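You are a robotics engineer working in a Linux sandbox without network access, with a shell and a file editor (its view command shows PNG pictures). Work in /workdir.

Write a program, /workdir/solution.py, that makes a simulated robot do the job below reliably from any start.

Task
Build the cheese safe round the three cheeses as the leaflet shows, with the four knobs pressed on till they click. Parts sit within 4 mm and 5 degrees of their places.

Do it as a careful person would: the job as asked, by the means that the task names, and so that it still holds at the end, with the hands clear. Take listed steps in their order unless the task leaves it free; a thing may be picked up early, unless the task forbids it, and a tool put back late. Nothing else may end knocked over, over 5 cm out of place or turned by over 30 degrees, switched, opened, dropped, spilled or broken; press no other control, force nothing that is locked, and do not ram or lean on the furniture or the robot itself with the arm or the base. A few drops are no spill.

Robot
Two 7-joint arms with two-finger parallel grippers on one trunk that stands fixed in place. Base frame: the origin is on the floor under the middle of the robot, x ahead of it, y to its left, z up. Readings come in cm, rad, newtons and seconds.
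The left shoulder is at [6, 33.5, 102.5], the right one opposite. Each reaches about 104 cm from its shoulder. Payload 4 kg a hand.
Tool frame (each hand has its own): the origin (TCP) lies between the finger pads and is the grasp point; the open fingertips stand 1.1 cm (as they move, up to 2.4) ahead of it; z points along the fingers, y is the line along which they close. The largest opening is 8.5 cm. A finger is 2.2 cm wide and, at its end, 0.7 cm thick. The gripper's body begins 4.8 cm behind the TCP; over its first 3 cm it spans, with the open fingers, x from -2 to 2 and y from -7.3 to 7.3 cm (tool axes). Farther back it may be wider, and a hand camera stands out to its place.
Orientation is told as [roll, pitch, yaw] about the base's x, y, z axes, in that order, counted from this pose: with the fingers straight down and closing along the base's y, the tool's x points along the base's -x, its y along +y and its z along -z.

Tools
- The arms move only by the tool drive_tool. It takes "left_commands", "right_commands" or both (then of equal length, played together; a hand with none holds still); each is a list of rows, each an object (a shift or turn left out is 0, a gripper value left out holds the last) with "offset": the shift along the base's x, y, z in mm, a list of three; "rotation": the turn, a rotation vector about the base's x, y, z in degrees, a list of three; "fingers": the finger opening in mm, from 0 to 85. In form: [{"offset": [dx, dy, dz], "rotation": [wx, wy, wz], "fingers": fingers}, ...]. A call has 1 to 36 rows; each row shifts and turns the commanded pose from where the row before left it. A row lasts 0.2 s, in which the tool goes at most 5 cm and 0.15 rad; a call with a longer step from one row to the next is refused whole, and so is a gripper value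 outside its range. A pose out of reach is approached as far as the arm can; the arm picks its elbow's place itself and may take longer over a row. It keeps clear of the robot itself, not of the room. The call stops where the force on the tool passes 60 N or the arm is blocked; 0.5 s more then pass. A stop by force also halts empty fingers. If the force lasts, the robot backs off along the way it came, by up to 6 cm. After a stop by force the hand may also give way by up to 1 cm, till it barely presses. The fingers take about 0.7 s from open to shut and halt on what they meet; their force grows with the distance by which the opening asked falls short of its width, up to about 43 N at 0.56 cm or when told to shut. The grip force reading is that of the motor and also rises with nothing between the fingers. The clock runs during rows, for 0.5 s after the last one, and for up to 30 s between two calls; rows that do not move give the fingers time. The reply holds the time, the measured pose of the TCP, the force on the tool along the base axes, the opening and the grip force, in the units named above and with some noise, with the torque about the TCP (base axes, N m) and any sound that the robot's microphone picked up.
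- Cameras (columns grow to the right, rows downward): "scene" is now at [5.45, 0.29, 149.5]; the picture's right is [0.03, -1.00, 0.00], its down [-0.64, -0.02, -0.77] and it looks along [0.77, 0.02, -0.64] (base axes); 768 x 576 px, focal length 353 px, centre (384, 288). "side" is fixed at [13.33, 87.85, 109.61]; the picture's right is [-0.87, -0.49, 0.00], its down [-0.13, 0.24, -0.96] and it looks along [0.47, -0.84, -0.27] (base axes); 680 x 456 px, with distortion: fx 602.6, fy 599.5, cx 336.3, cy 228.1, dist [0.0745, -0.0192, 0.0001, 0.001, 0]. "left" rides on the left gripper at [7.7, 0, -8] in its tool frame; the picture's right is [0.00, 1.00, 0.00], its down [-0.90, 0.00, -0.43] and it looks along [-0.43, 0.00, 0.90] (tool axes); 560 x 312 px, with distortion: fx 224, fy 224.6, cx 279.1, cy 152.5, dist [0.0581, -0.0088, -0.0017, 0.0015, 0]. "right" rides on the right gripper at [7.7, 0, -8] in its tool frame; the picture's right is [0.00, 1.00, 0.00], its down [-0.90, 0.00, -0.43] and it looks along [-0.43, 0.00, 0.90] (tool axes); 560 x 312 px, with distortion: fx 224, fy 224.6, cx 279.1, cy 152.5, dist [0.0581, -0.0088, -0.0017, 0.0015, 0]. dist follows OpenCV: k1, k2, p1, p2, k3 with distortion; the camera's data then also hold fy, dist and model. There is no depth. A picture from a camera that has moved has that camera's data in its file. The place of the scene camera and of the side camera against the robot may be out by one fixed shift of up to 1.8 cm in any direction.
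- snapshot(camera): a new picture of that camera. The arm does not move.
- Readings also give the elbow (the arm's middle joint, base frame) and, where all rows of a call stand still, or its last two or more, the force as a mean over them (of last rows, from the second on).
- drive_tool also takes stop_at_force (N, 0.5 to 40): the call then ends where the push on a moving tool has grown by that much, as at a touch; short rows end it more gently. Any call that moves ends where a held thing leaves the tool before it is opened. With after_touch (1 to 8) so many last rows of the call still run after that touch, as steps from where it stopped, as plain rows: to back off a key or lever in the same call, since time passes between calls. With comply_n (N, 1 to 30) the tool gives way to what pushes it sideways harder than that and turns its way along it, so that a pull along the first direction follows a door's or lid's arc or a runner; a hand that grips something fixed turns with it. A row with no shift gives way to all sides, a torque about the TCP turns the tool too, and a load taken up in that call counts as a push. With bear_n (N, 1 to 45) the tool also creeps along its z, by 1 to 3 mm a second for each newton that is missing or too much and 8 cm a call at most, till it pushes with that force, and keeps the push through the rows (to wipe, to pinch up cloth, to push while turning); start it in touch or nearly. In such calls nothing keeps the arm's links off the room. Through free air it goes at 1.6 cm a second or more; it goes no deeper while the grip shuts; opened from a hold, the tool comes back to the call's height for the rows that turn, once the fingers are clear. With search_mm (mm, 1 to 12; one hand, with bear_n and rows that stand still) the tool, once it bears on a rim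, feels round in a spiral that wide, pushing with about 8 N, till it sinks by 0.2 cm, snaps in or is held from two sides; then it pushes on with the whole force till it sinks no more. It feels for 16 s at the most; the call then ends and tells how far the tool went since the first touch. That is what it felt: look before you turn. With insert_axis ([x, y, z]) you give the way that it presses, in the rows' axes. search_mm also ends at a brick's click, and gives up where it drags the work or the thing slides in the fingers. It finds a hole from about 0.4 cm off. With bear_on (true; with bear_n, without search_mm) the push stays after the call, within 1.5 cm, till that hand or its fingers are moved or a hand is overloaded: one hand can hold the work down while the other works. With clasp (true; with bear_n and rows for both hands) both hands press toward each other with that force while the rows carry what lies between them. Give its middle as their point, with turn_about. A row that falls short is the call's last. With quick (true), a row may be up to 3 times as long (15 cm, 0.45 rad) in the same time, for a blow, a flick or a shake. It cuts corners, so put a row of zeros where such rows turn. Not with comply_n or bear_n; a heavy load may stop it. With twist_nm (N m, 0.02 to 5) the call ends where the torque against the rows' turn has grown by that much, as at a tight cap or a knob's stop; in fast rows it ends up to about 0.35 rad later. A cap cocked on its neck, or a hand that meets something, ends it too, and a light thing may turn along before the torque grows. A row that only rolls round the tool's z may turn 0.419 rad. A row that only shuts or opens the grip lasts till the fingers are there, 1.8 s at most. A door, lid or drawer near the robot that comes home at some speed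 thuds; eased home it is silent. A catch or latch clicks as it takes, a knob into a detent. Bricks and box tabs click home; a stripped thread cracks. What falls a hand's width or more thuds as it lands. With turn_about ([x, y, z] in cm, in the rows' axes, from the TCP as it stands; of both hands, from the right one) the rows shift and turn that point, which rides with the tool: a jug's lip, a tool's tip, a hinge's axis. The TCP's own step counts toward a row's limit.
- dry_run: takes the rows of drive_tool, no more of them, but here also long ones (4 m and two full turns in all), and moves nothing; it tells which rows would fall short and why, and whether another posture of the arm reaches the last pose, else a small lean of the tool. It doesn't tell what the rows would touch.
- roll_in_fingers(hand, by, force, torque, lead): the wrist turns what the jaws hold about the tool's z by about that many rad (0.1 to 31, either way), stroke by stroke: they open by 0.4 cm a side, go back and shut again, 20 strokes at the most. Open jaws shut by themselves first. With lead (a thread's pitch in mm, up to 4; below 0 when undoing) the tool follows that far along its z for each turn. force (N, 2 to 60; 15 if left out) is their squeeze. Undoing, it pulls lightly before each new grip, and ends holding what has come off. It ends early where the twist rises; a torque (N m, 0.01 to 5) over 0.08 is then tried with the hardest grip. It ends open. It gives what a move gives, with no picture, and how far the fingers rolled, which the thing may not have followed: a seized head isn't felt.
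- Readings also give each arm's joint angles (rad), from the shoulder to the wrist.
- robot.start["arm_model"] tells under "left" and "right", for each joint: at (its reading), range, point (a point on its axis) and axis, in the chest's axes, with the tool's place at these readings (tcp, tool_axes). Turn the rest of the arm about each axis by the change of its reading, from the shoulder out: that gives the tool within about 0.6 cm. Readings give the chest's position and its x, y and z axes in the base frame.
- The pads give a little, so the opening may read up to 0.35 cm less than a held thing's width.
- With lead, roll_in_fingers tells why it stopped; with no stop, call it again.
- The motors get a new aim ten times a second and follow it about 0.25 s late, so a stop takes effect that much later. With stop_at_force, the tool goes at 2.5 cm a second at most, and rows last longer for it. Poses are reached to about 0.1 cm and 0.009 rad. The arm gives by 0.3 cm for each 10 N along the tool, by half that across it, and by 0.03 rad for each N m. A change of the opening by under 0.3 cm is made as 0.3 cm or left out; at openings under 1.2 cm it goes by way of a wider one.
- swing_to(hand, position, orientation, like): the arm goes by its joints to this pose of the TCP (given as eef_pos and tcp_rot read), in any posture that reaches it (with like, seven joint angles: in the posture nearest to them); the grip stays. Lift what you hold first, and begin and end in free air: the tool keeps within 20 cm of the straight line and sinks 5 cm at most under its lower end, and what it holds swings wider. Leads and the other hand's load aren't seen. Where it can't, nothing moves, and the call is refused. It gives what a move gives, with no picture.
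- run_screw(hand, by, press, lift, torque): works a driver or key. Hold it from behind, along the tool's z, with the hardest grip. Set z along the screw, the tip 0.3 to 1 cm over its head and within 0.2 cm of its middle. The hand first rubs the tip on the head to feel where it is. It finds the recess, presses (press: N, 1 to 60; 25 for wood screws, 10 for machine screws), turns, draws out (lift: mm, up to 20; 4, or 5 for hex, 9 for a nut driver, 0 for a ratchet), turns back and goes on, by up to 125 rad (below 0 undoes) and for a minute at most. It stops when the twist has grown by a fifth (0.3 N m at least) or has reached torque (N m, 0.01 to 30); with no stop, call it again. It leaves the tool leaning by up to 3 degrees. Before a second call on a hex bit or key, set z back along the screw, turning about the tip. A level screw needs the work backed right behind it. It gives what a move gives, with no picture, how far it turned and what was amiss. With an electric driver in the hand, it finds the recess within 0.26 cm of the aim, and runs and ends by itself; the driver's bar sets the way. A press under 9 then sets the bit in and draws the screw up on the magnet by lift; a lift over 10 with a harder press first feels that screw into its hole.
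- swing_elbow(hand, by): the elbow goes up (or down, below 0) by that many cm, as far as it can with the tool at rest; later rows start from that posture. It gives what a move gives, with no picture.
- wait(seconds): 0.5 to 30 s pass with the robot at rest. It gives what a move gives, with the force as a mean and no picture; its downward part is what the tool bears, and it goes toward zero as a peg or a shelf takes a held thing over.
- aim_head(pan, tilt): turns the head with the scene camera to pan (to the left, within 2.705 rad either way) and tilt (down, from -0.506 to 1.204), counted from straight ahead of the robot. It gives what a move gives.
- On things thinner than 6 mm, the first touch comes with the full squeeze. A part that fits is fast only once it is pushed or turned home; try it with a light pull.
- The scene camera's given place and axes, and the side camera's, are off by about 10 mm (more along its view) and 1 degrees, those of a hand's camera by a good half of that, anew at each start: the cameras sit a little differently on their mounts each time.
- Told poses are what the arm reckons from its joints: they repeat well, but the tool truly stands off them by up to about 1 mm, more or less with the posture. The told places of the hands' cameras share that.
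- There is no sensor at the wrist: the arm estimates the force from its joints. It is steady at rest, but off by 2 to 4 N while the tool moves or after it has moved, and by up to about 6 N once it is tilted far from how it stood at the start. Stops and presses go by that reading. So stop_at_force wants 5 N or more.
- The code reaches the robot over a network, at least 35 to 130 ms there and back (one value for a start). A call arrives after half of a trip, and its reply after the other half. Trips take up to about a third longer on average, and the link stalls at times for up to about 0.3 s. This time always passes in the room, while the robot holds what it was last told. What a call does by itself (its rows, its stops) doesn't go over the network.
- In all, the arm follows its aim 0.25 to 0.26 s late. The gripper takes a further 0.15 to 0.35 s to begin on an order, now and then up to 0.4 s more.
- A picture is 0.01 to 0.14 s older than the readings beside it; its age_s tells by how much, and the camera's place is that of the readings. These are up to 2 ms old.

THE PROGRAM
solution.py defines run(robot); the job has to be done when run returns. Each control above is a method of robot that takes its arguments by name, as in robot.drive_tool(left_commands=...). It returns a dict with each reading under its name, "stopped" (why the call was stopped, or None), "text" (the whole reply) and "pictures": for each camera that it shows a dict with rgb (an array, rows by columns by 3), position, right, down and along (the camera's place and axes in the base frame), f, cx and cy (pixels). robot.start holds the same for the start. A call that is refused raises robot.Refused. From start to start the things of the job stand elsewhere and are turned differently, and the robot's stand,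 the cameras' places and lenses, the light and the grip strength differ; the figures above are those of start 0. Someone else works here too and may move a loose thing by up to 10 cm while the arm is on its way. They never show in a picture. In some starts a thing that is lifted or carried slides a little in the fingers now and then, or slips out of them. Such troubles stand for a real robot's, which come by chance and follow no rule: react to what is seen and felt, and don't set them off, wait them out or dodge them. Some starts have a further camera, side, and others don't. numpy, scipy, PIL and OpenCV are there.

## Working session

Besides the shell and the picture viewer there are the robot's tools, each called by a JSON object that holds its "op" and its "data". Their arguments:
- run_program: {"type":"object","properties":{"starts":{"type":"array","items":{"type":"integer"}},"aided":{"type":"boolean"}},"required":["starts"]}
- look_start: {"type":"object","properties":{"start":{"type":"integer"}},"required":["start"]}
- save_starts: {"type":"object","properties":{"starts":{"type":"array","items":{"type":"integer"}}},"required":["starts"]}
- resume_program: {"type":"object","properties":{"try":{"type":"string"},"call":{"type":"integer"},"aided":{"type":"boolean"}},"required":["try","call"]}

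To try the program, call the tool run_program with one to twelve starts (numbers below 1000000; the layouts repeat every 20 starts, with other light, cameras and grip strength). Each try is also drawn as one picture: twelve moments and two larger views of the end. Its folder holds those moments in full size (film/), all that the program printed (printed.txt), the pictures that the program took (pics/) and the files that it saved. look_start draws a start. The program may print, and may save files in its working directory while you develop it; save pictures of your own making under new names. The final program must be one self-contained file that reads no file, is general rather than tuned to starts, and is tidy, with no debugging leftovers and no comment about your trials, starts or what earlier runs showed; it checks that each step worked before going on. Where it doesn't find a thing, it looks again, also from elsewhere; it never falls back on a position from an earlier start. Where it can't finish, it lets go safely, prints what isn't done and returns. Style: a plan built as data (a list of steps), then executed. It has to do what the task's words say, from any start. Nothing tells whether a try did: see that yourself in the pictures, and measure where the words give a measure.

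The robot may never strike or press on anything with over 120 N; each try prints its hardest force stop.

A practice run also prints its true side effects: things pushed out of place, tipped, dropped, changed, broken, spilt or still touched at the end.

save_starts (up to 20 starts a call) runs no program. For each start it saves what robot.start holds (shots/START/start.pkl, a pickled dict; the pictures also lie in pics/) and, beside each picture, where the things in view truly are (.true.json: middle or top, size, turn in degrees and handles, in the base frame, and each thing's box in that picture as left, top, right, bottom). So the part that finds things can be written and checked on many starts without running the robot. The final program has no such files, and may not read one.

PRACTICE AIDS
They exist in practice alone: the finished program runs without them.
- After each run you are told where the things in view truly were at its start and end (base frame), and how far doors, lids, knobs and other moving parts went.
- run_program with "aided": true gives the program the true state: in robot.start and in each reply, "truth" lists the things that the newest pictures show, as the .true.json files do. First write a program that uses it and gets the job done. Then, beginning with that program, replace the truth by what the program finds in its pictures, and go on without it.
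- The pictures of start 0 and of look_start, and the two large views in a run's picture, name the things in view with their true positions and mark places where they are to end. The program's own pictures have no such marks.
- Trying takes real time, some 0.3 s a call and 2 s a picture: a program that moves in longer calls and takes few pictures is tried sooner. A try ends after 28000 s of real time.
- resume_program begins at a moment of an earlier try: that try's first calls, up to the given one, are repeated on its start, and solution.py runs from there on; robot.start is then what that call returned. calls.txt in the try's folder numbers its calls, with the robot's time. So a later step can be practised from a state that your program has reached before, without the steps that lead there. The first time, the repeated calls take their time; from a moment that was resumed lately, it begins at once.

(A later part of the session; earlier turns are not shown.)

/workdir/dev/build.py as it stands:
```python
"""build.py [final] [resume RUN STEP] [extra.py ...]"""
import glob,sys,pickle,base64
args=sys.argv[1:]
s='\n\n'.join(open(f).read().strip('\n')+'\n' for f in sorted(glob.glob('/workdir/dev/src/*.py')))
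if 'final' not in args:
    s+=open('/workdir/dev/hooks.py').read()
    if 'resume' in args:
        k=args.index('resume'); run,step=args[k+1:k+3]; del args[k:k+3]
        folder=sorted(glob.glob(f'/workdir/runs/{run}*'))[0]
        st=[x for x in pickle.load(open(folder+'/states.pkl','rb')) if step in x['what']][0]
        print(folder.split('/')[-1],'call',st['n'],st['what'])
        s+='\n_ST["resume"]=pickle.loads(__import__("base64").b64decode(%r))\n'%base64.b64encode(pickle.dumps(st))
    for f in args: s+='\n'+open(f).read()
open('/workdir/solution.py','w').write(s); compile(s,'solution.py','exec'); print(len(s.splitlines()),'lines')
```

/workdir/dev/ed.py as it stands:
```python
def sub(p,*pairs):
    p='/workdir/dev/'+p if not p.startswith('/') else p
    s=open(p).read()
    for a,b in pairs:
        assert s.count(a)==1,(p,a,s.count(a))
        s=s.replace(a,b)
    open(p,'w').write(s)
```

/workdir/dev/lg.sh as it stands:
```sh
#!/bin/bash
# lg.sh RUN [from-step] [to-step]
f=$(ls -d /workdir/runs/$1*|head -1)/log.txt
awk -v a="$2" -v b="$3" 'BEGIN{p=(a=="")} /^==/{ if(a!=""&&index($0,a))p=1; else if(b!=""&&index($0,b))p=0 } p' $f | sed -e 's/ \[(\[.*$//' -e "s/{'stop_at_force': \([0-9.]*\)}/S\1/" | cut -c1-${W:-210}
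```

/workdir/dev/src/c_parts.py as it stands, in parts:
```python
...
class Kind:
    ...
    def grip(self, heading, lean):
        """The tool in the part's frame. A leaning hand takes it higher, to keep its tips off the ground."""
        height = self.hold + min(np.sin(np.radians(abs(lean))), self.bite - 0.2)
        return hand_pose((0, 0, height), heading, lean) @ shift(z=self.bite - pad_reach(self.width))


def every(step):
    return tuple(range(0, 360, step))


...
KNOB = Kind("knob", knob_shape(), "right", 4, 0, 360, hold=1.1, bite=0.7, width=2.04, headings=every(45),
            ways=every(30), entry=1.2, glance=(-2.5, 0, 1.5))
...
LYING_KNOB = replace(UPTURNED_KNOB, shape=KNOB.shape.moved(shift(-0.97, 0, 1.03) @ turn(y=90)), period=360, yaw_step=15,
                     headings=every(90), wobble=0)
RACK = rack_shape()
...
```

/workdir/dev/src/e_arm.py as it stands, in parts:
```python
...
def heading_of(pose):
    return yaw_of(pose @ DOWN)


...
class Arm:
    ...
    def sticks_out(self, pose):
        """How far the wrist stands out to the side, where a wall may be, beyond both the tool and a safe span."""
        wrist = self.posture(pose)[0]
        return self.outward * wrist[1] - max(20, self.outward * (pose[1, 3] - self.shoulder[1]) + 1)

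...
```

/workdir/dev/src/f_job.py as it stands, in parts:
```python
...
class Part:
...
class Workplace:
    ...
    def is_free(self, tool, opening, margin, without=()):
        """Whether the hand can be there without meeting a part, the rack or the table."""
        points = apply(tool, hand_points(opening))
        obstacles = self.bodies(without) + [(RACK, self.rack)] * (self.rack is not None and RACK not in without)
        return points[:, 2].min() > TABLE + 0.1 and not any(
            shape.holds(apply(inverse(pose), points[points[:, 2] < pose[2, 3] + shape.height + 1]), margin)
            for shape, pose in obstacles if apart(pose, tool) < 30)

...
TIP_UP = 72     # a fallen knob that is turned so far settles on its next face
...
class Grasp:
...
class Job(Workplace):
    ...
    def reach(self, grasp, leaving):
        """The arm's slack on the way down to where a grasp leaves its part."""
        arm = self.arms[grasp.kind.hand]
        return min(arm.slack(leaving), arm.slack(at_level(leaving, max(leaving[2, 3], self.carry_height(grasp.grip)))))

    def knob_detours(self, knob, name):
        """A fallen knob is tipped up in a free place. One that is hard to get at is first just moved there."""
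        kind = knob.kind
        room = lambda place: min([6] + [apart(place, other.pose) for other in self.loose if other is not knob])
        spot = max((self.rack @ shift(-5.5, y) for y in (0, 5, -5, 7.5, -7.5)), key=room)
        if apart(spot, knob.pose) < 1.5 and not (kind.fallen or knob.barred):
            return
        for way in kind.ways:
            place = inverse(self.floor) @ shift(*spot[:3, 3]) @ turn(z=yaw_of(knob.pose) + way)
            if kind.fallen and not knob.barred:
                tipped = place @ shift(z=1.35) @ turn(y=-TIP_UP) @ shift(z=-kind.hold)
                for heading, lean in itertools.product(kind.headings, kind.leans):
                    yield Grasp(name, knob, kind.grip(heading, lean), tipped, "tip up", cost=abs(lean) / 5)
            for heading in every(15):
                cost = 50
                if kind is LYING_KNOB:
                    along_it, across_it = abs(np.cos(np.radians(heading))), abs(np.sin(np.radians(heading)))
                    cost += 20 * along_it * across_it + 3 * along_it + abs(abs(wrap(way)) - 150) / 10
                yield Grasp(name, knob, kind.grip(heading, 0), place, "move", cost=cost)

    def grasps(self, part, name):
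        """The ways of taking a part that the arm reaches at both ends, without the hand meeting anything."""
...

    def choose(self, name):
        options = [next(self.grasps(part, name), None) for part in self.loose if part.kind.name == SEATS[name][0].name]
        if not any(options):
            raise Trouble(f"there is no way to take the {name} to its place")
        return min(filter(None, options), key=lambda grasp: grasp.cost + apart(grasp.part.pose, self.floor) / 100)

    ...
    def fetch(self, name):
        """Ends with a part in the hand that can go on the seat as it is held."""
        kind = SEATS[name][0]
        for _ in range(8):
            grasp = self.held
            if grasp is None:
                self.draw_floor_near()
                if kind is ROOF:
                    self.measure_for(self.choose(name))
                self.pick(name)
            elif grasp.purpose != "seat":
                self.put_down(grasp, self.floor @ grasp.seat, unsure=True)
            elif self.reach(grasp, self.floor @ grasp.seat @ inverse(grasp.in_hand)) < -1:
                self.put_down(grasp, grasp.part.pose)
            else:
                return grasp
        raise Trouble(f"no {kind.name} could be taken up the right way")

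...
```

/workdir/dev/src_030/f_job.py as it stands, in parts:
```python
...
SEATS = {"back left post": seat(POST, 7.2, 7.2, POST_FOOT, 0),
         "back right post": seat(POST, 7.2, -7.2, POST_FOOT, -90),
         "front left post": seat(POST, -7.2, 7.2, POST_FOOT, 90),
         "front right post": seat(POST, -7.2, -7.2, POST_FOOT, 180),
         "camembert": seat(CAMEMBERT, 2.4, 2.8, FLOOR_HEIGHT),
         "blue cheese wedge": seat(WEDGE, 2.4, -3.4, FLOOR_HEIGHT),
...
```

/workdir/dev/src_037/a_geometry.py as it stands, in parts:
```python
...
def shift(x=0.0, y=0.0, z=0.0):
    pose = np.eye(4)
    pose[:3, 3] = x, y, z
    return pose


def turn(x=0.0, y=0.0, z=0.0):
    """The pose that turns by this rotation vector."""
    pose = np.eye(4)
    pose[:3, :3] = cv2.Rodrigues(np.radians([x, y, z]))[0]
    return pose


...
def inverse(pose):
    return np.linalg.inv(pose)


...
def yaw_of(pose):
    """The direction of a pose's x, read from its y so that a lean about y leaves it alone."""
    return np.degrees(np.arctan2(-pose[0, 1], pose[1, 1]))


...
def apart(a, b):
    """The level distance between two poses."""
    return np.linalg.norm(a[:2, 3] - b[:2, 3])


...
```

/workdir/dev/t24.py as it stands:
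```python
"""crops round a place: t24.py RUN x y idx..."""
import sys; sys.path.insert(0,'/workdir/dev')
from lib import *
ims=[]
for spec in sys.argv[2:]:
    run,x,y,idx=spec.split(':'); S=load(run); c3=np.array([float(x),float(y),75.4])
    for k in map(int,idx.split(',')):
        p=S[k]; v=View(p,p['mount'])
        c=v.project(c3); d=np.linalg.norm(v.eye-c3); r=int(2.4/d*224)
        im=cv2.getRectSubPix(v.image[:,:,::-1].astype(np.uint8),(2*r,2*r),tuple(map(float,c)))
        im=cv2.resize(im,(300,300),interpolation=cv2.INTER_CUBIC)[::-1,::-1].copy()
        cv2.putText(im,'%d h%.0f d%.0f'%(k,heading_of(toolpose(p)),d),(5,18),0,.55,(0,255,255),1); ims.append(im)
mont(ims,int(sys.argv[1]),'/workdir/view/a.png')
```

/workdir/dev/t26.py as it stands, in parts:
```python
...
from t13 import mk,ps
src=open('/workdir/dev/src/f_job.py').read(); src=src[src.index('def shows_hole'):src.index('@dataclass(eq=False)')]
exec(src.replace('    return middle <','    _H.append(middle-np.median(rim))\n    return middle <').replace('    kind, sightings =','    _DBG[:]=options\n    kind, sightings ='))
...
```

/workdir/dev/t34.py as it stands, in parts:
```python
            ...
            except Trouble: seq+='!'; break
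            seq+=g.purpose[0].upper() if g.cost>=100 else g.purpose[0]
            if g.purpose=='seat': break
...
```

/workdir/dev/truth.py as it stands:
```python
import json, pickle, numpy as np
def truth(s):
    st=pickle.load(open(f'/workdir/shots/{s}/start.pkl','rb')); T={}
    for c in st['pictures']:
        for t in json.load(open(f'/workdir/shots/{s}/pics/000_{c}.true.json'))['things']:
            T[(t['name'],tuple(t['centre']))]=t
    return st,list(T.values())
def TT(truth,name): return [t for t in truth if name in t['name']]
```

```bash
cd /workdir; W=150 dev/lg.sh 041_start25 | grep -E "==|TROUBLE|SURVEY|HEMMED|PUTDOWN|choose|squeeze|stopped|SLIP|Error|snap|stock|rack" | head -150
```

```text
== press on the back left knob  (call 608, 0 s real)
  p0 rack (40.88 -31.33 74.40 y10.2 t0.0) 0.99 0.99 0.99 0.99 0.99
    squeeze #622 0.000 -> w 2.04 F 39.7 [36.96, -40.07, 77.37]
  PUTDOWN (36.37 -40.13 75.43 y-80.0 t72.0)
  p4 SURVEY [('lying', '(36.23 -39.17 74.47 y100.7 t0.0)')]
  p5 rack (40.91 -31.37 74.40 y10.3 t0.0) 0.95 0.95 0.95 0.95 0.95
    squeeze #668 0.000 -> w 1.96 F 39.9 [36.23, -39.2, 78.2]
  PUTDOWN (39.09 -37.75 74.40 y50.2 t0.0)
  HEMMED
  p10 SURVEY [('lying', '(39.09 -37.98 74.50 y50.1 t0.0)')]
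  choose (39.09 -37.98 74.50 y50.1 t0.0) pick h-40 lean 0 pitch 0 -> h110 cost 100.9 move
  p11 rack (40.90 -31.35 74.40 y10.3 t0.0) 0.97 0.97 0.97 0.97 0.97
    #703 t941 r S12 [39.14, -37.95, 77.94] F [0.6, 0.5, 2.3] w 3.84 0.5 stopped in row 6 (right hand): the force on the tool changed by as much as was
    #704 t942 r S12 [39.11, -37.95, 77.94] F [0.1, 0.9, 0.8] w 3.84 0.5 stopped in row 3 (right hand): the force on the tool changed by as much as was
    squeeze #713 0.000 -> w 1.96 F 39.7 [38.97, -37.94, 78.16]
    #725 t968 r S8.0 [36.87, -39.81, 78.19] F [-0.7, -0.2, 1.3] w 1.96 40.0 stopped in row 11 (right hand): the force on the tool changed by as much a
  PUTDOWN (36.84 -39.73 74.40 y-159.9 t0.0)
  p15 SURVEY [('lying', '(36.92 -39.81 74.46 y-161.6 t0.0)')]
  choose (36.92 -39.81 74.46 y-161.6 t0.0) pick h18 lean 0 pitch 0 -> h-132 cost 53.9 move
  p16 rack (40.92 -31.36 74.40 y10.3 t0.0) 0.95 0.95 0.95 0.95 0.95
    squeeze #760 0.000 -> w 2.04 F 39.9 [36.98, -39.81, 77.08]
  PUTDOWN (36.83 -39.72 74.40 y48.4 t0.0)
  p20 SURVEY [('lying', '(36.91 -39.80 74.50 y47.3 t0.0)')]
  choose (36.91 -39.80 74.50 y47.3 t0.0) pick h47 lean 30 pitch 0 -> h-73 cost 6.3 tip up
  p21 rack (40.93 -31.36 74.40 y10.3 t0.0) 0.99 0.99 0.99 0.99 0.99
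    squeeze #809 0.000 -> w 2.04 F 39.7 [37.42, -39.16, 77.44]
  PUTDOWN (37.14 -40.68 75.43 y-72.7 t72.0)
  p25 SURVEY [('upright', '(36.87 -39.63 74.42 y-0.0 t0.0)')]
  choose (36.87 -39.63 74.42 y-0.0 t0.0) pick h-0 lean 0 pitch 0 -> h-5 cost 0.4 seat
  p26 rack (40.91 -31.36 74.40 y10.2 t0.0) 0.96 0.96 0.96 0.96 0.96
  TROUBLE Trouble('the knob is not between the fingers')
== press on the back left knob  (call 860, 196 s real)
  choose (36.83 -39.64 74.37 y-0.0 t0.0) pick h-0 lean 0 pitch 0 -> h-5 cost 0.5 seat
  p28 rack (40.91 -31.36 74.40 y10.2 t0.0) 0.96 0.96 0.96 0.96 0.96
  choose (39.29 -38.01 74.40 y-0.0 t0.0) pick h105 lean 0 pitch 0 -> h105 cost 100.5 move
  p29 rack (40.94 -31.32 74.40 y10.2 t0.0) 0.98 0.98 0.98 0.98 0.98
    #873 t1176 r S12 [39.63, -37.89, 77.89] F [-0.6, -0.8, 2.4] w 3.84 0.1 stopped in row 6 (right hand): the force on the tool changed by as much as 
    #874 t1177 r S12 [39.78, -37.86, 77.91] F [-0.2, -0.8, 3.0] w 3.84 0.1 stopped in row 2 (right hand): the force on the tool changed by as much as 
    squeeze #883 0.000 -> w 2.00 F 39.8 [39.47, -37.95, 78.1]
  PUTDOWN (36.83 -39.72 74.40 y0.0 t0.0)
  p33 SURVEY [('upright', '(36.87 -39.74 74.46 y-0.0 t0.0)')]
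  choose (36.87 -39.74 74.46 y-0.0 t0.0) pick h-90 lean 0 pitch 0 -> h-95 cost 0.4 seat
  p34 rack (40.90 -31.32 74.40 y10.2 t0.0) 0.94 0.94 0.94 0.94 0.94
    squeeze #925 0.000 -> w 2.08 F 39.8 [36.84, -39.72, 77.2]
    #952 t1268 r  [56.93, 6.18, 92.26] F [-0.5, 1.7, 15.5] w 0.0 29.5  {'heard': 'snap'}
== press on the back right knob  (call 959, 279 s real)
  p39 rack (40.88 -31.32 74.40 y10.2 t0.0) 0.97 0.97 0.97 0.97 0.97
    squeeze #974 0.000 -> w 2.04 F 39.9 [36.06, -34.97, 77.38]
  PUTDOWN (36.12 -35.84 75.43 y-79.8 t72.0)
  p43 SURVEY [('lying', '(35.92 -34.94 74.46 y101.3 t0.0)')]
  p44 rack (40.90 -31.32 74.40 y10.3 t0.0) 0.96 0.96 0.96 0.96 0.96
    squeeze #1018 0.000 -> w 0.00 F 29.9 [36.17, -34.89, 78.78]
  TROUBLE Trouble('the fingers missed the knob')
== press on the back right knob  (call 1024, 320 s real)
  choose (33.90 -29.85 74.40 y-0.0 t0.0) pick h-0 lean 0 pitch 0 -> h-4 cost 2.6 seat
  p46 rack (40.95 -31.34 74.40 y10.2 t0.0) 0.98 0.98 0.98 0.98 0.98
    squeeze #1038 0.000 -> w 2.04 F 39.9 [34.32, -29.87, 77.1]
    #1065 t1412 r  [55.78, -9.36, 92.26] F [-1.6, -0.7, 14.8] w 0.0 29.8  {'heard': 'snap'}
== press on the front left knob  (call 1072, 354 s real)
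  p51 rack (40.91 -31.34 74.40 y10.2 t0.0) 0.99 0.99 0.99 0.99 0.99
    squeeze #1085 0.000 -> w 2.04 F 39.9 [34.24, -24.75, 77.44]
  PUTDOWN (34.94 -26.19 75.43 y-49.8 t72.0)
  p55 SURVEY [('lying', '(34.28 -25.48 74.49 y131.5 t0.0)')]
  p56 rack (40.93 -31.29 74.40 y10.2 t0.0) 0.97 0.97 0.97 0.97 0.97
    squeeze #1131 0.000 -> w 1.96 F 39.6 [34.79, -26.11, 77.59]
  PUTDOWN (34.90 -26.19 75.43 y130.2 t72.0)
  p60 SURVEY [('upturned', '(34.15 -25.42 74.63 y-0.9 t17.5)')]
  p61 rack (40.93 -31.34 74.40 y10.2 t0.0) 0.97 0.97 0.97 0.97 0.97
    squeeze #1181 0.000 -> w 2.04 F 39.7 [34.27, -25.61, 78.28]
  PUTDOWN (38.82 -34.72 74.40 y10.2 t0.0)
  HEMMED
  p66 SURVEY [('upturned', '(38.61 -34.58 74.66 y-1.7 t18.5)')]
  choose (38.61 -34.58 74.66 y-1.7 t18.5) pick h-2 lean 0 pitch 0 -> h-2 cost 101.9 move
  p67 rack (40.94 -31.35 74.40 y10.2 t0.0) 0.98 0.98 0.98 0.98 0.98
    #1217 t1617 r S12 [38.73, -34.82, 77.95] F [-1.5, 0.2, 2.5] w 3.88 0.7 stopped in row 6 (right hand): the force on the tool changed by as much as 
    #1218 t1618 r S12 [38.8, -34.81, 77.94] F [-1.3, 0.1, 1.4] w 3.88 0.0 stopped in row 3 (right hand): the force on the tool changed by as much as w
    squeeze #1226 0.000 -> w 2.12 F 39.6 [38.77, -34.82, 78.24]
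  PUTDOWN (34.63 -27.40 74.40 y-1.7 t0.0)
  p71 SURVEY [('upturned', '(34.54 -27.32 74.58 y-0.0 t2.3)')]
  choose (34.54 -27.32 74.58 y-0.0 t2.3) pick h-0 lean 30 pitch 0 -> h-60 cost 6.2 tip up
  p72 rack (40.91 -31.34 74.40 y10.2 t0.0) 0.97 0.97 0.97 0.97 0.97
    squeeze #1268 0.000 -> w 1.92 F 39.7 [35.36, -27.3, 77.52]
  PUTDOWN (35.14 -28.27 75.43 y-60.0 t72.0)
  p76 SURVEY [('lying', '(34.36 -27.37 74.47 y-56.9 t0.0)')]
  choose (34.36 -27.37 74.47 y-56.9 t0.0) pick h-57 lean 30 pitch 0 -> h-57 cost 6.0 tip up
  p77 rack (40.92 -31.29 74.40 y10.3 t0.0) 0.97 0.97 0.97 0.97 0.97
    squeeze #1321 0.000 -> w 2.04 F 40.0 [34.79, -27.99, 77.38]
  PUTDOWN (35.16 -28.23 75.43 y-56.9 t72.0)
  p81 SURVEY [('upright', '(34.51 -27.33 74.45 y-0.0 t0.0)')]
  choose (34.51 -27.33 74.45 y-0.0 t0.0) pick h135 lean 5 pitch 0 -> h131 cost 1.0 seat
  p82 rack (40.98 -31.31 74.40 y10.3 t0.0) 0.95 0.95 0.95 0.95 0.95
    squeeze #1369 0.000 -> w 2.08 F 39.9 [34.68, -27.43, 77.33]
    #1398 t1863 r  [41.41, 7.41, 92.26] F [-1.2, 1.0, 14.6] w 0.0 29.9  {'heard': 'snap'}
== press on the front right knob  (call 1405, 551 s real)
    if t: job.hidden=[]; _hem(job,*t); job.link.picture('right'); log('  HEMMED',_tr('knob'))
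    part=min([p for p in job.loose if p.kind is KNOB],key=lambda p:p.pose[1,3]); y0=apply(inverse(job.rack),part.pose[:3,3])[1]
ValueError: min() iterable argument is empty
```

```bash
cd /workdir; W=170 dev/lg.sh 041_start25 | grep -E "twoview|near" | head -40; python3 dev/t24.py 4 041_start25:36:-35:44,45 041_start25:37:-39.6:26,27,28
```

```text
  p0 near knob [0.43 0.06 0.08 | 0.0 0.0 -0.0] 0.89 (36.15 -40.15 74.43 y-0.0 t2.1)
  p1 twoview [0.03 -0.01 0.02 | -0.2 1.0 0.0] 0.86 (36.16 -40.16 74.45 y0.0 t1.7) last 0.88
  p5 near knob [-0.03 0.06 -0.15 | 0.0 0.0 0.5] 0.93 (36.17 -39.21 74.32 y101.2 t0.0)
  p6 twoview [-0.01 -0.01 0.03 | 0.0 0.0 0.9] 0.88 (36.19 -39.22 74.35 y102.1 t0.0) last 0.84
  p11 near knob [-0.02 0.03 -0.08 | 0.0 0.0 -0.4] 0.87 (39.06 -37.97 74.42 y49.7 t0.0)
  p12 twoview [-0.02 0.03 0.00 | 0.0 0.0 0.9] 0.83 (39.02 -37.97 74.42 y50.6 t0.0) last 0.84
  p16 near knob [0.05 0.02 -0.10 | 0.0 0.0 1.1] 0.81 (36.87 -39.84 74.36 y-160.5 t0.0)
  p17 twoview [-0.04 0.01 0.09 | 0.0 0.0 -0.3] 0.77 (36.92 -39.83 74.44 y-160.8 t0.0) last 0.77
  p21 near knob [-0.10 0.00 -0.16 | 0.0 0.0 0.9] 0.94 (36.84 -39.88 74.34 y48.2 t0.0)
  p22 twoview [0.12 0.01 0.12 | 0.0 0.0 0.1] 0.89 (36.91 -39.78 74.46 y48.3 t0.0) last 0.87
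  p26 near knob [-0.04 -0.02 -0.05 | 0.0 0.0 0.0] 0.73 (36.83 -39.64 74.37 y-0.0 t0.0)
  p27 twoview [-0.04 -0.01 -0.08 | 0.0 0.0 0.0] 0.41 (36.79 -39.65 74.29 y-0.0 t0.0) last 0.00
  p28 near knob [2.46 1.64 0.04 | 0.0 0.0 0.0] 0.77 (39.29 -38.01 74.40 y-0.0 t0.0)
  p29 near knob [0.10 0.04 0.03 | 0.0 0.0 0.0] 0.68 (39.39 -37.97 74.44 y-0.0 t0.0)
  p30 twoview [0.02 -0.01 0.00 | 0.0 0.0 0.0] 0.76 (39.41 -37.98 74.44 y-0.0 t0.0) last 0.78
  p34 near knob [-0.04 0.03 -0.02 | 0.0 0.0 0.0] 0.79 (36.84 -39.71 74.43 y-0.0 t0.0)
  p35 twoview [-0.01 -0.03 0.03 | 0.0 0.0 0.0] 0.89 (36.83 -39.74 74.47 y-0.0 t0.0) last 0.91
  p39 near knob [0.39 0.09 0.04 | 0.0 0.0 0.0] 0.83 (35.22 -34.94 74.39 y0.0 t6.1)
  p40 twoview [0.11 0.00 0.09 | -1.1 5.6 -0.0] 0.83 (35.23 -34.96 74.48 y-0.2 t1.2) last 0.84
  p44 near knob [0.05 0.02 -0.08 | 0.0 0.0 1.0] 0.82 (35.89 -34.90 74.38 y102.3 t0.0)
  p45 twoview [-0.02 -0.01 0.03 | 0.0 0.0 0.0] 0.83 (35.91 -34.92 74.42 y102.3 t0.0) last 0.87
  p46 near knob [0.38 -0.02 -0.08 | 0.0 0.0 0.0] 0.72 (34.29 -29.87 74.33 y-0.0 t0.0)
  p47 twoview [0.06 0.00 0.12 | 0.0 0.0 0.0] 0.75 (34.35 -29.87 74.44 y-0.0 t0.0) last 0.74
  p51 near knob [0.39 -0.06 0.04 | 0.0 0.0 0.0] 0.92 (33.41 -24.76 74.43 y0.0 t1.7)
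  p52 twoview [0.05 0.01 0.05 | -0.5 2.4 0.0] 0.86 (33.42 -24.76 74.48 y-0.0 t0.9) last 0.81
  p56 near knob [0.04 -0.02 -0.06 | 0.0 0.0 0.6] 0.75 (34.26 -25.43 74.44 y132.1 t0.0)
  p57 twoview [-0.06 0.02 0.06 | 0.0 0.0 -0.3] 0.77 (34.29 -25.48 74.50 y131.8 t0.0) last 0.77
  p61 near knob [-0.09 0.01 -0.17 | 0.0 0.0 -0.0] 0.82 (34.04 -25.44 74.46 y-0.9 t16.9)
  p62 twoview [0.04 -0.02 0.08 | -0.6 -0.8 0.0] 0.80 (34.09 -25.46 74.53 y-0.8 t15.8) last 0.79
  p67 near knob [-0.13 -0.13 -0.21 | 0.0 0.0 -0.0] 0.74 (38.39 -34.94 74.46 y-1.7 t19.8)
  p68 twoview [0.02 0.10 0.00 | 8.1 -2.1 -0.0] 0.76 (38.45 -34.70 74.45 y-1.7 t18.5) last 0.70
  p72 near knob [-0.11 -0.02 -0.08 | 0.0 0.0 -0.0] 0.86 (34.40 -27.31 74.50 y-0.0 t2.9)
  p73 twoview [0.06 0.01 0.07 | -0.5 -0.0 -0.0] 0.84 (34.47 -27.32 74.57 y-0.0 t2.9) last 0.82
  p77 near knob [-0.13 -0.00 -0.11 | 0.0 0.0 1.1] 0.81 (34.29 -27.26 74.36 y-55.8 t0.0)
  p78 twoview [0.10 -0.00 0.09 | 0.0 0.0 -0.6] 0.89 (34.34 -27.34 74.46 y-56.4 t0.0) last 0.92
  p82 near knob [0.05 -0.01 -0.06 | 0.0 0.0 0.0] 0.75 (34.56 -27.33 74.39 y-0.0 t0.0)
  p83 twoview [-0.02 0.03 0.06 | 0.0 0.0 0.0] 0.79 (34.54 -27.31 74.45 y-0.0 t0.0) last 0.81
```

View /workdir/view/a.png

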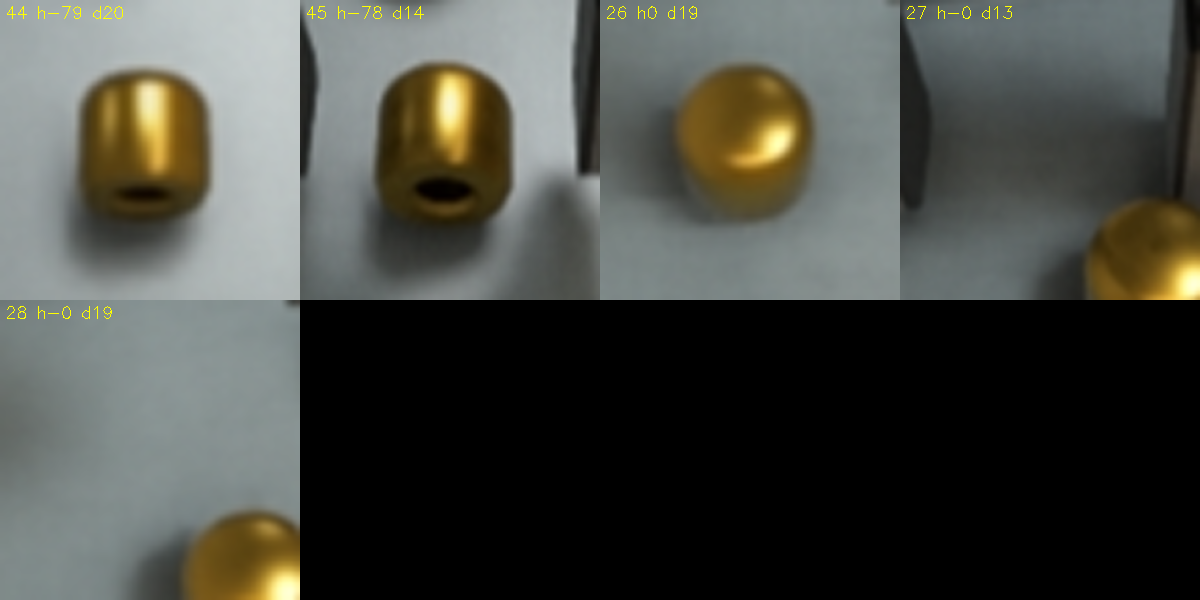

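```bash
cd /workdir
python3 - <<'E'
p='dev/src/f_job.py'; s=open(p).read()
a=s.index('    def knob_detours('); b=s.index('    def choose(')
s=s[:a]+'''    def workable(self, ideas):
        """Of some grasps, those that the arm reaches at both ends without meeting anything, the best first.

        Only to move a knob may the fingers come to rest on the rack.
        """
        options = []
        for grasp in ideas:
            part, kind, arm = grasp.part, grasp.kind, self.arms[grasp.kind.hand]
            taking, leaving = grasp.tool, self.floor @ grasp.seat @ grasp.grip
            slack = min(arm.slack(taking), arm.slack(shift(z=max(kind.stands, 3)) @ taking), self.reach(grasp, leaving))
            if slack >= 0:
                cost = (grasp.cost + 2 * max(0, 2 - slack) + abs(heading_of(leaving) - heading_of(taking)) / 400
                        + 10 * max(0, arm.sticks_out(taking), arm.sticks_out(leaving))
                        + 6 * sum(np.cos(np.radians(heading_of(taking) - np.array(part.barred))) ** 2))
                options += [(cost, grasp, 0.4, []), (cost + 25, grasp, 0.15, [])]
                options += [(cost + 50, grasp, 0.15, [RACK])] * (grasp.purpose == "move")
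        for cost, grasp, margin, ignored in sorted(options, key=lambda option: option[0]):
            part, kind = grasp.part, grasp.kind
            if (self.is_free(grasp.tool, kind.width + kind.play, margin, [part, *ignored])
                    and self.is_free(self.floor @ grasp.seat @ grasp.grip, kind.width + 0.8, margin, [part])):
                yield replace(grasp, cost=cost)

    def free_spot(self, knob):
        """A place on the tray, in the floor's frame, where there is room round a knob."""
        room = lambda place: min([6] + [apart(place, other.pose) for other in self.loose if other is not knob])
        spot = max((self.rack @ shift(-5.5, y) for y in (0, 5, -5, 7.5, -7.5)), key=room)
        return inverse(self.floor) @ shift(*spot[:3, 3]) @ turn(z=yaw_of(knob.pose))

    def seatings(self, part, name):
        kind = part.kind
        return [Grasp(name, part, kind.grip(heading, lean), SEATS[name][1] @ turn(z=way), "seat", pitch,
                      lean / 5 + abs(pitch))
                for heading, lean, pitch, way in itertools.product(kind.headings, kind.leans, kind.pitches, kind.ways)]

    def tippings(self, knob, name):
        """The grasps that tip a fallen knob onto its next face."""
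        kind, spot = knob.kind, self.free_spot(knob)
        tipped = shift(z=1.35) @ turn(y=-TIP_UP) @ shift(z=-kind.hold)
        return [Grasp(name, knob, kind.grip(heading, lean), spot @ turn(z=way) @ tipped, "tip up", cost=abs(lean) / 5)
                for heading, lean, way in itertools.product(kind.headings, kind.leans, kind.ways)]

    def moves(self, knob, name):
        """The grasps that move a knob to where it is easier to get at.

        A lying one is best taken by its ends, and is laid down pointing a way in which it can be tipped up.
        """
        kind, spot, pose, ideas = knob.kind, self.free_spot(knob), knob.pose, []
        for way in kind.ways:
            place, costs = spot @ turn(z=way), dict.fromkeys(every(15), 50)
            if kind is LYING_KNOB:
                moved = replace(knob, pose=self.floor @ place, barred=())
                self.loose.remove(knob)
                then = next((grasp.cost for grasp in self.workable(self.tippings(moved, name))), 99)
                self.loose.append(knob)
                for heading in costs:
                    across, along_it = abs(np.sin(np.radians(heading))), abs(np.cos(np.radians(heading)))
                    costs[heading] += then + 10 * along_it * (1 + across)
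            ideas += [Grasp(name, knob, kind.grip(heading, 0), place, "move", cost=cost) for heading, cost in costs.items()]
        return ideas

    def best_grasp(self, part, name):
        grasp = next(self.workable((self.tippings if part.kind.fallen else self.seatings)(part, name)), None)
        if part.kind.name == KNOB.name and (part.barred or not grasp or grasp.cost > 50):
            return next(self.workable(self.moves(part, name)), grasp)
        return grasp

'''+s[b:]
s=s.replace('''        options = [next(self.grasps(part, name), None) for part in self.loose if part.kind.name == SEATS[name][0].name]
''','''        options = [self.best_grasp(part, name) for part in self.loose if part.kind.name == SEATS[name][0].name]
''')
open(p,'w').write(s)
E
```

```text
(no output)
```

```bash
cd /workdir; python3 - <<'E'
p='dev/src/f_job.py'; s=open(p).read()
a=s.index('    def moves('); b=s.index('    def best_grasp(')
s=s[:a]+'''    def cost_of_tipping(self, knob, name, place):
        """What it would take to tip a knob up if it lay in another place."""
        later, moved = copy.copy(self), Part(knob.kind, self.floor @ place)
        later.loose = [moved if part is knob else part for part in self.loose]
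        return next((grasp.cost for grasp in later.workable(later.tippings(moved, name))), 99)

    def moves(self, knob, name):
        """The grasps that move a knob to where it is easier to get at. A lying one is best taken by its ends."""
        kind, lying, ideas = knob.kind, knob.kind is LYING_KNOB, []
        for way in kind.ways:
            place = self.free_spot(knob) @ turn(z=way)
            cost = 50 + (self.cost_of_tipping(knob, name, place) if lying else 0)
            for heading in every(15):
                askew = 10 * abs(np.cos(np.radians(heading))) * (1 + abs(np.sin(np.radians(heading))))
                ideas.append(Grasp(name, knob, kind.grip(heading, 0), place, "move", cost=cost + askew * lying))
        return ideas

'''+s[b:]
open(p,'w').write(s)
E
sed -i 's/seq+=g.purpose\[0\].upper() if g.cost>=100 else g.purpose\[0\]/seq+=g.purpose[0].upper() if not job.is_free(g.tool,3.84,.1,[g.part]) else g.purpose[0]/' dev/t34.py; time python3 dev/t34.py
```

```text
0 2.5s ['s h135 l15 c3', 's h-0 l0 c0', 's h-0 l0 c0', 's h-0 l0 c0'] ['s', 'mts', 'Mts', 'tts', 's', 'mts']
1 2.6s ['s h135 l10 c2', 's h-0 l0 c0', 's h-0 l0 c0', 's h-0 l0 c0'] ['s', 'mts', 'mts', 'mtts', 's', 'mts']
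2 2.5s ['s h-0 l10 c2', 's h-0 l0 c0', 's h-0 l0 c0', 's h-0 l0 c0'] ['s', 'mts', 'mts', 'Mtts', 's', 'ts']
3 2.5s ['s h-0 l0 c0', 's h-0 l0 c0', 's h-0 l0 c0', 's h45 l0 c0'] ['s', 'mts', 'mts', 'Mtts', 's', 'Mts']
4 2.4s ['s h-0 l10 c2', 's h-0 l0 c0', 's h-45 l0 c0', 's h-45 l0 c0'] ['s', 'mts', 'mts', 'tts', 's', 'ts']
5 2.9s ['s h-0 l0 c1', 's h-135 l5 c1', 's h45 l0 c2', 's h45 l0 c2'] ['s', 'mts', 'mts', 'Mtts', 's', 'mts']
6 2.3s ['s h45 l0 c0', 's h-0 l0 c0', 's h-0 l0 c0', 's h45 l0 c0'] ['s', 'mts', 'mts', 'mtmts', 's', 'mts']
7 2.3s ['s h45 l10 c2', 's h-135 l0 c0', 's h45 l0 c0', 's h45 l0 c0'] ['s', 'mts', 'ts', 'tts', 's', 'Mts']
8 2.4s ['s h135 l10 c3', 's h135 l0 c0', 's h135 l0 c0', 's h135 l0 c0'] ['ms', 'ts', 'ts', 'mtts', 's', 'Mts']
9 2.4s ['s h-0 l0 c1', 's h-0 l0 c0', 's h-45 l0 c0', 's h-0 l0 c0'] ['s', 'ts', 'ts', 'mtts', 's', 'ts']
10 2.3s ['s h135 l15 c3', 's h-0 l0 c0', 's h-0 l0 c0', 's h-0 l0 c1'] ['ms', 'mts', 'mts', 'mtts', 's', 'mts']
11 2.4s ['s h-135 l10 c2', 's h-0 l0 c0', 's h-0 l0 c0', 's h45 l0 c0'] ['s', 'ts', 'mts', 'tts', 's', 'mts']
12 2.2s ['s h-45 l15 c3', 's h-0 l0 c0', 's h135 l0 c0', 's h-0 l0 c0'] ['Ms', 'mts', 'mts', 'Mtts', 'Ms', 'Mts']
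13 2.4s ['s h45 l5 c1', 's h-0 l0 c0', 's h-0 l0 c0', 's h45 l0 c0'] ['s', 'mts', 'ts', 'Mtts', 's', 'ts']
14 2.4s ['s h-0 l0 c0', 's h-0 l0 c0', 's h-45 l0 c0', 's h-45 l0 c0'] ['s', 'mts', 'mts', 'mtts', 's', 'mts']
15 2.4s ['s h-45 l10 c2', 's h135 l0 c0', 's h135 l0 c0', 's h-0 l0 c0'] ['s', 'ts', 'ts', 'Mtts', 's', 'mts']
16 2.4s ['s h135 l10 c3', 's h-0 l0 c0', 's h-0 l0 c0', 's h-0 l0 c0'] ['Ms', 'mts', 'Mts', 'tts', 's', 'ts']
17 2.6s ['s h135 l10 c2', 's h-135 l10 c2', 's h-135 l10 c2', 's h-0 l0 c2'] ['s', 'ts', 'mts', 'mtts', 's', 'Mts']
18 2.4s ['s h-0 l10 c3', 's h-0 l0 c0', 's h-45 l0 c0', 's h-0 l0 c0'] ['s', 'ts', 'ts', 'tts', 'Ms', 'ts']
19 2.5s ['s h-0 l10 c3', 's h-0 l0 c0', 's h-0 l0 c0', 's h-0 l0 c0'] ['s', 'ts', 'ts', 'tts', 's', 'mts']
real	3m31.752s
user	5m20.149s
sys	0m2.412s
```

```bash
cd /workdir; python3 - <<'E'
import sys; sys.path.insert(0,'dev')
from ed import sub
sub('src/f_job.py',("        for _ in range(8):\n            grasp = self.held","        for _ in range(12):\n            grasp = self.held"))
E
python3 dev/build.py; cp -r dev/src dev/src_042; ls runs/037_start4
```

```text
1896 lines
calls.txt
film
film.png
log.txt
pics
printed.txt
snaps.pkl
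solution.py
states.pkl
```

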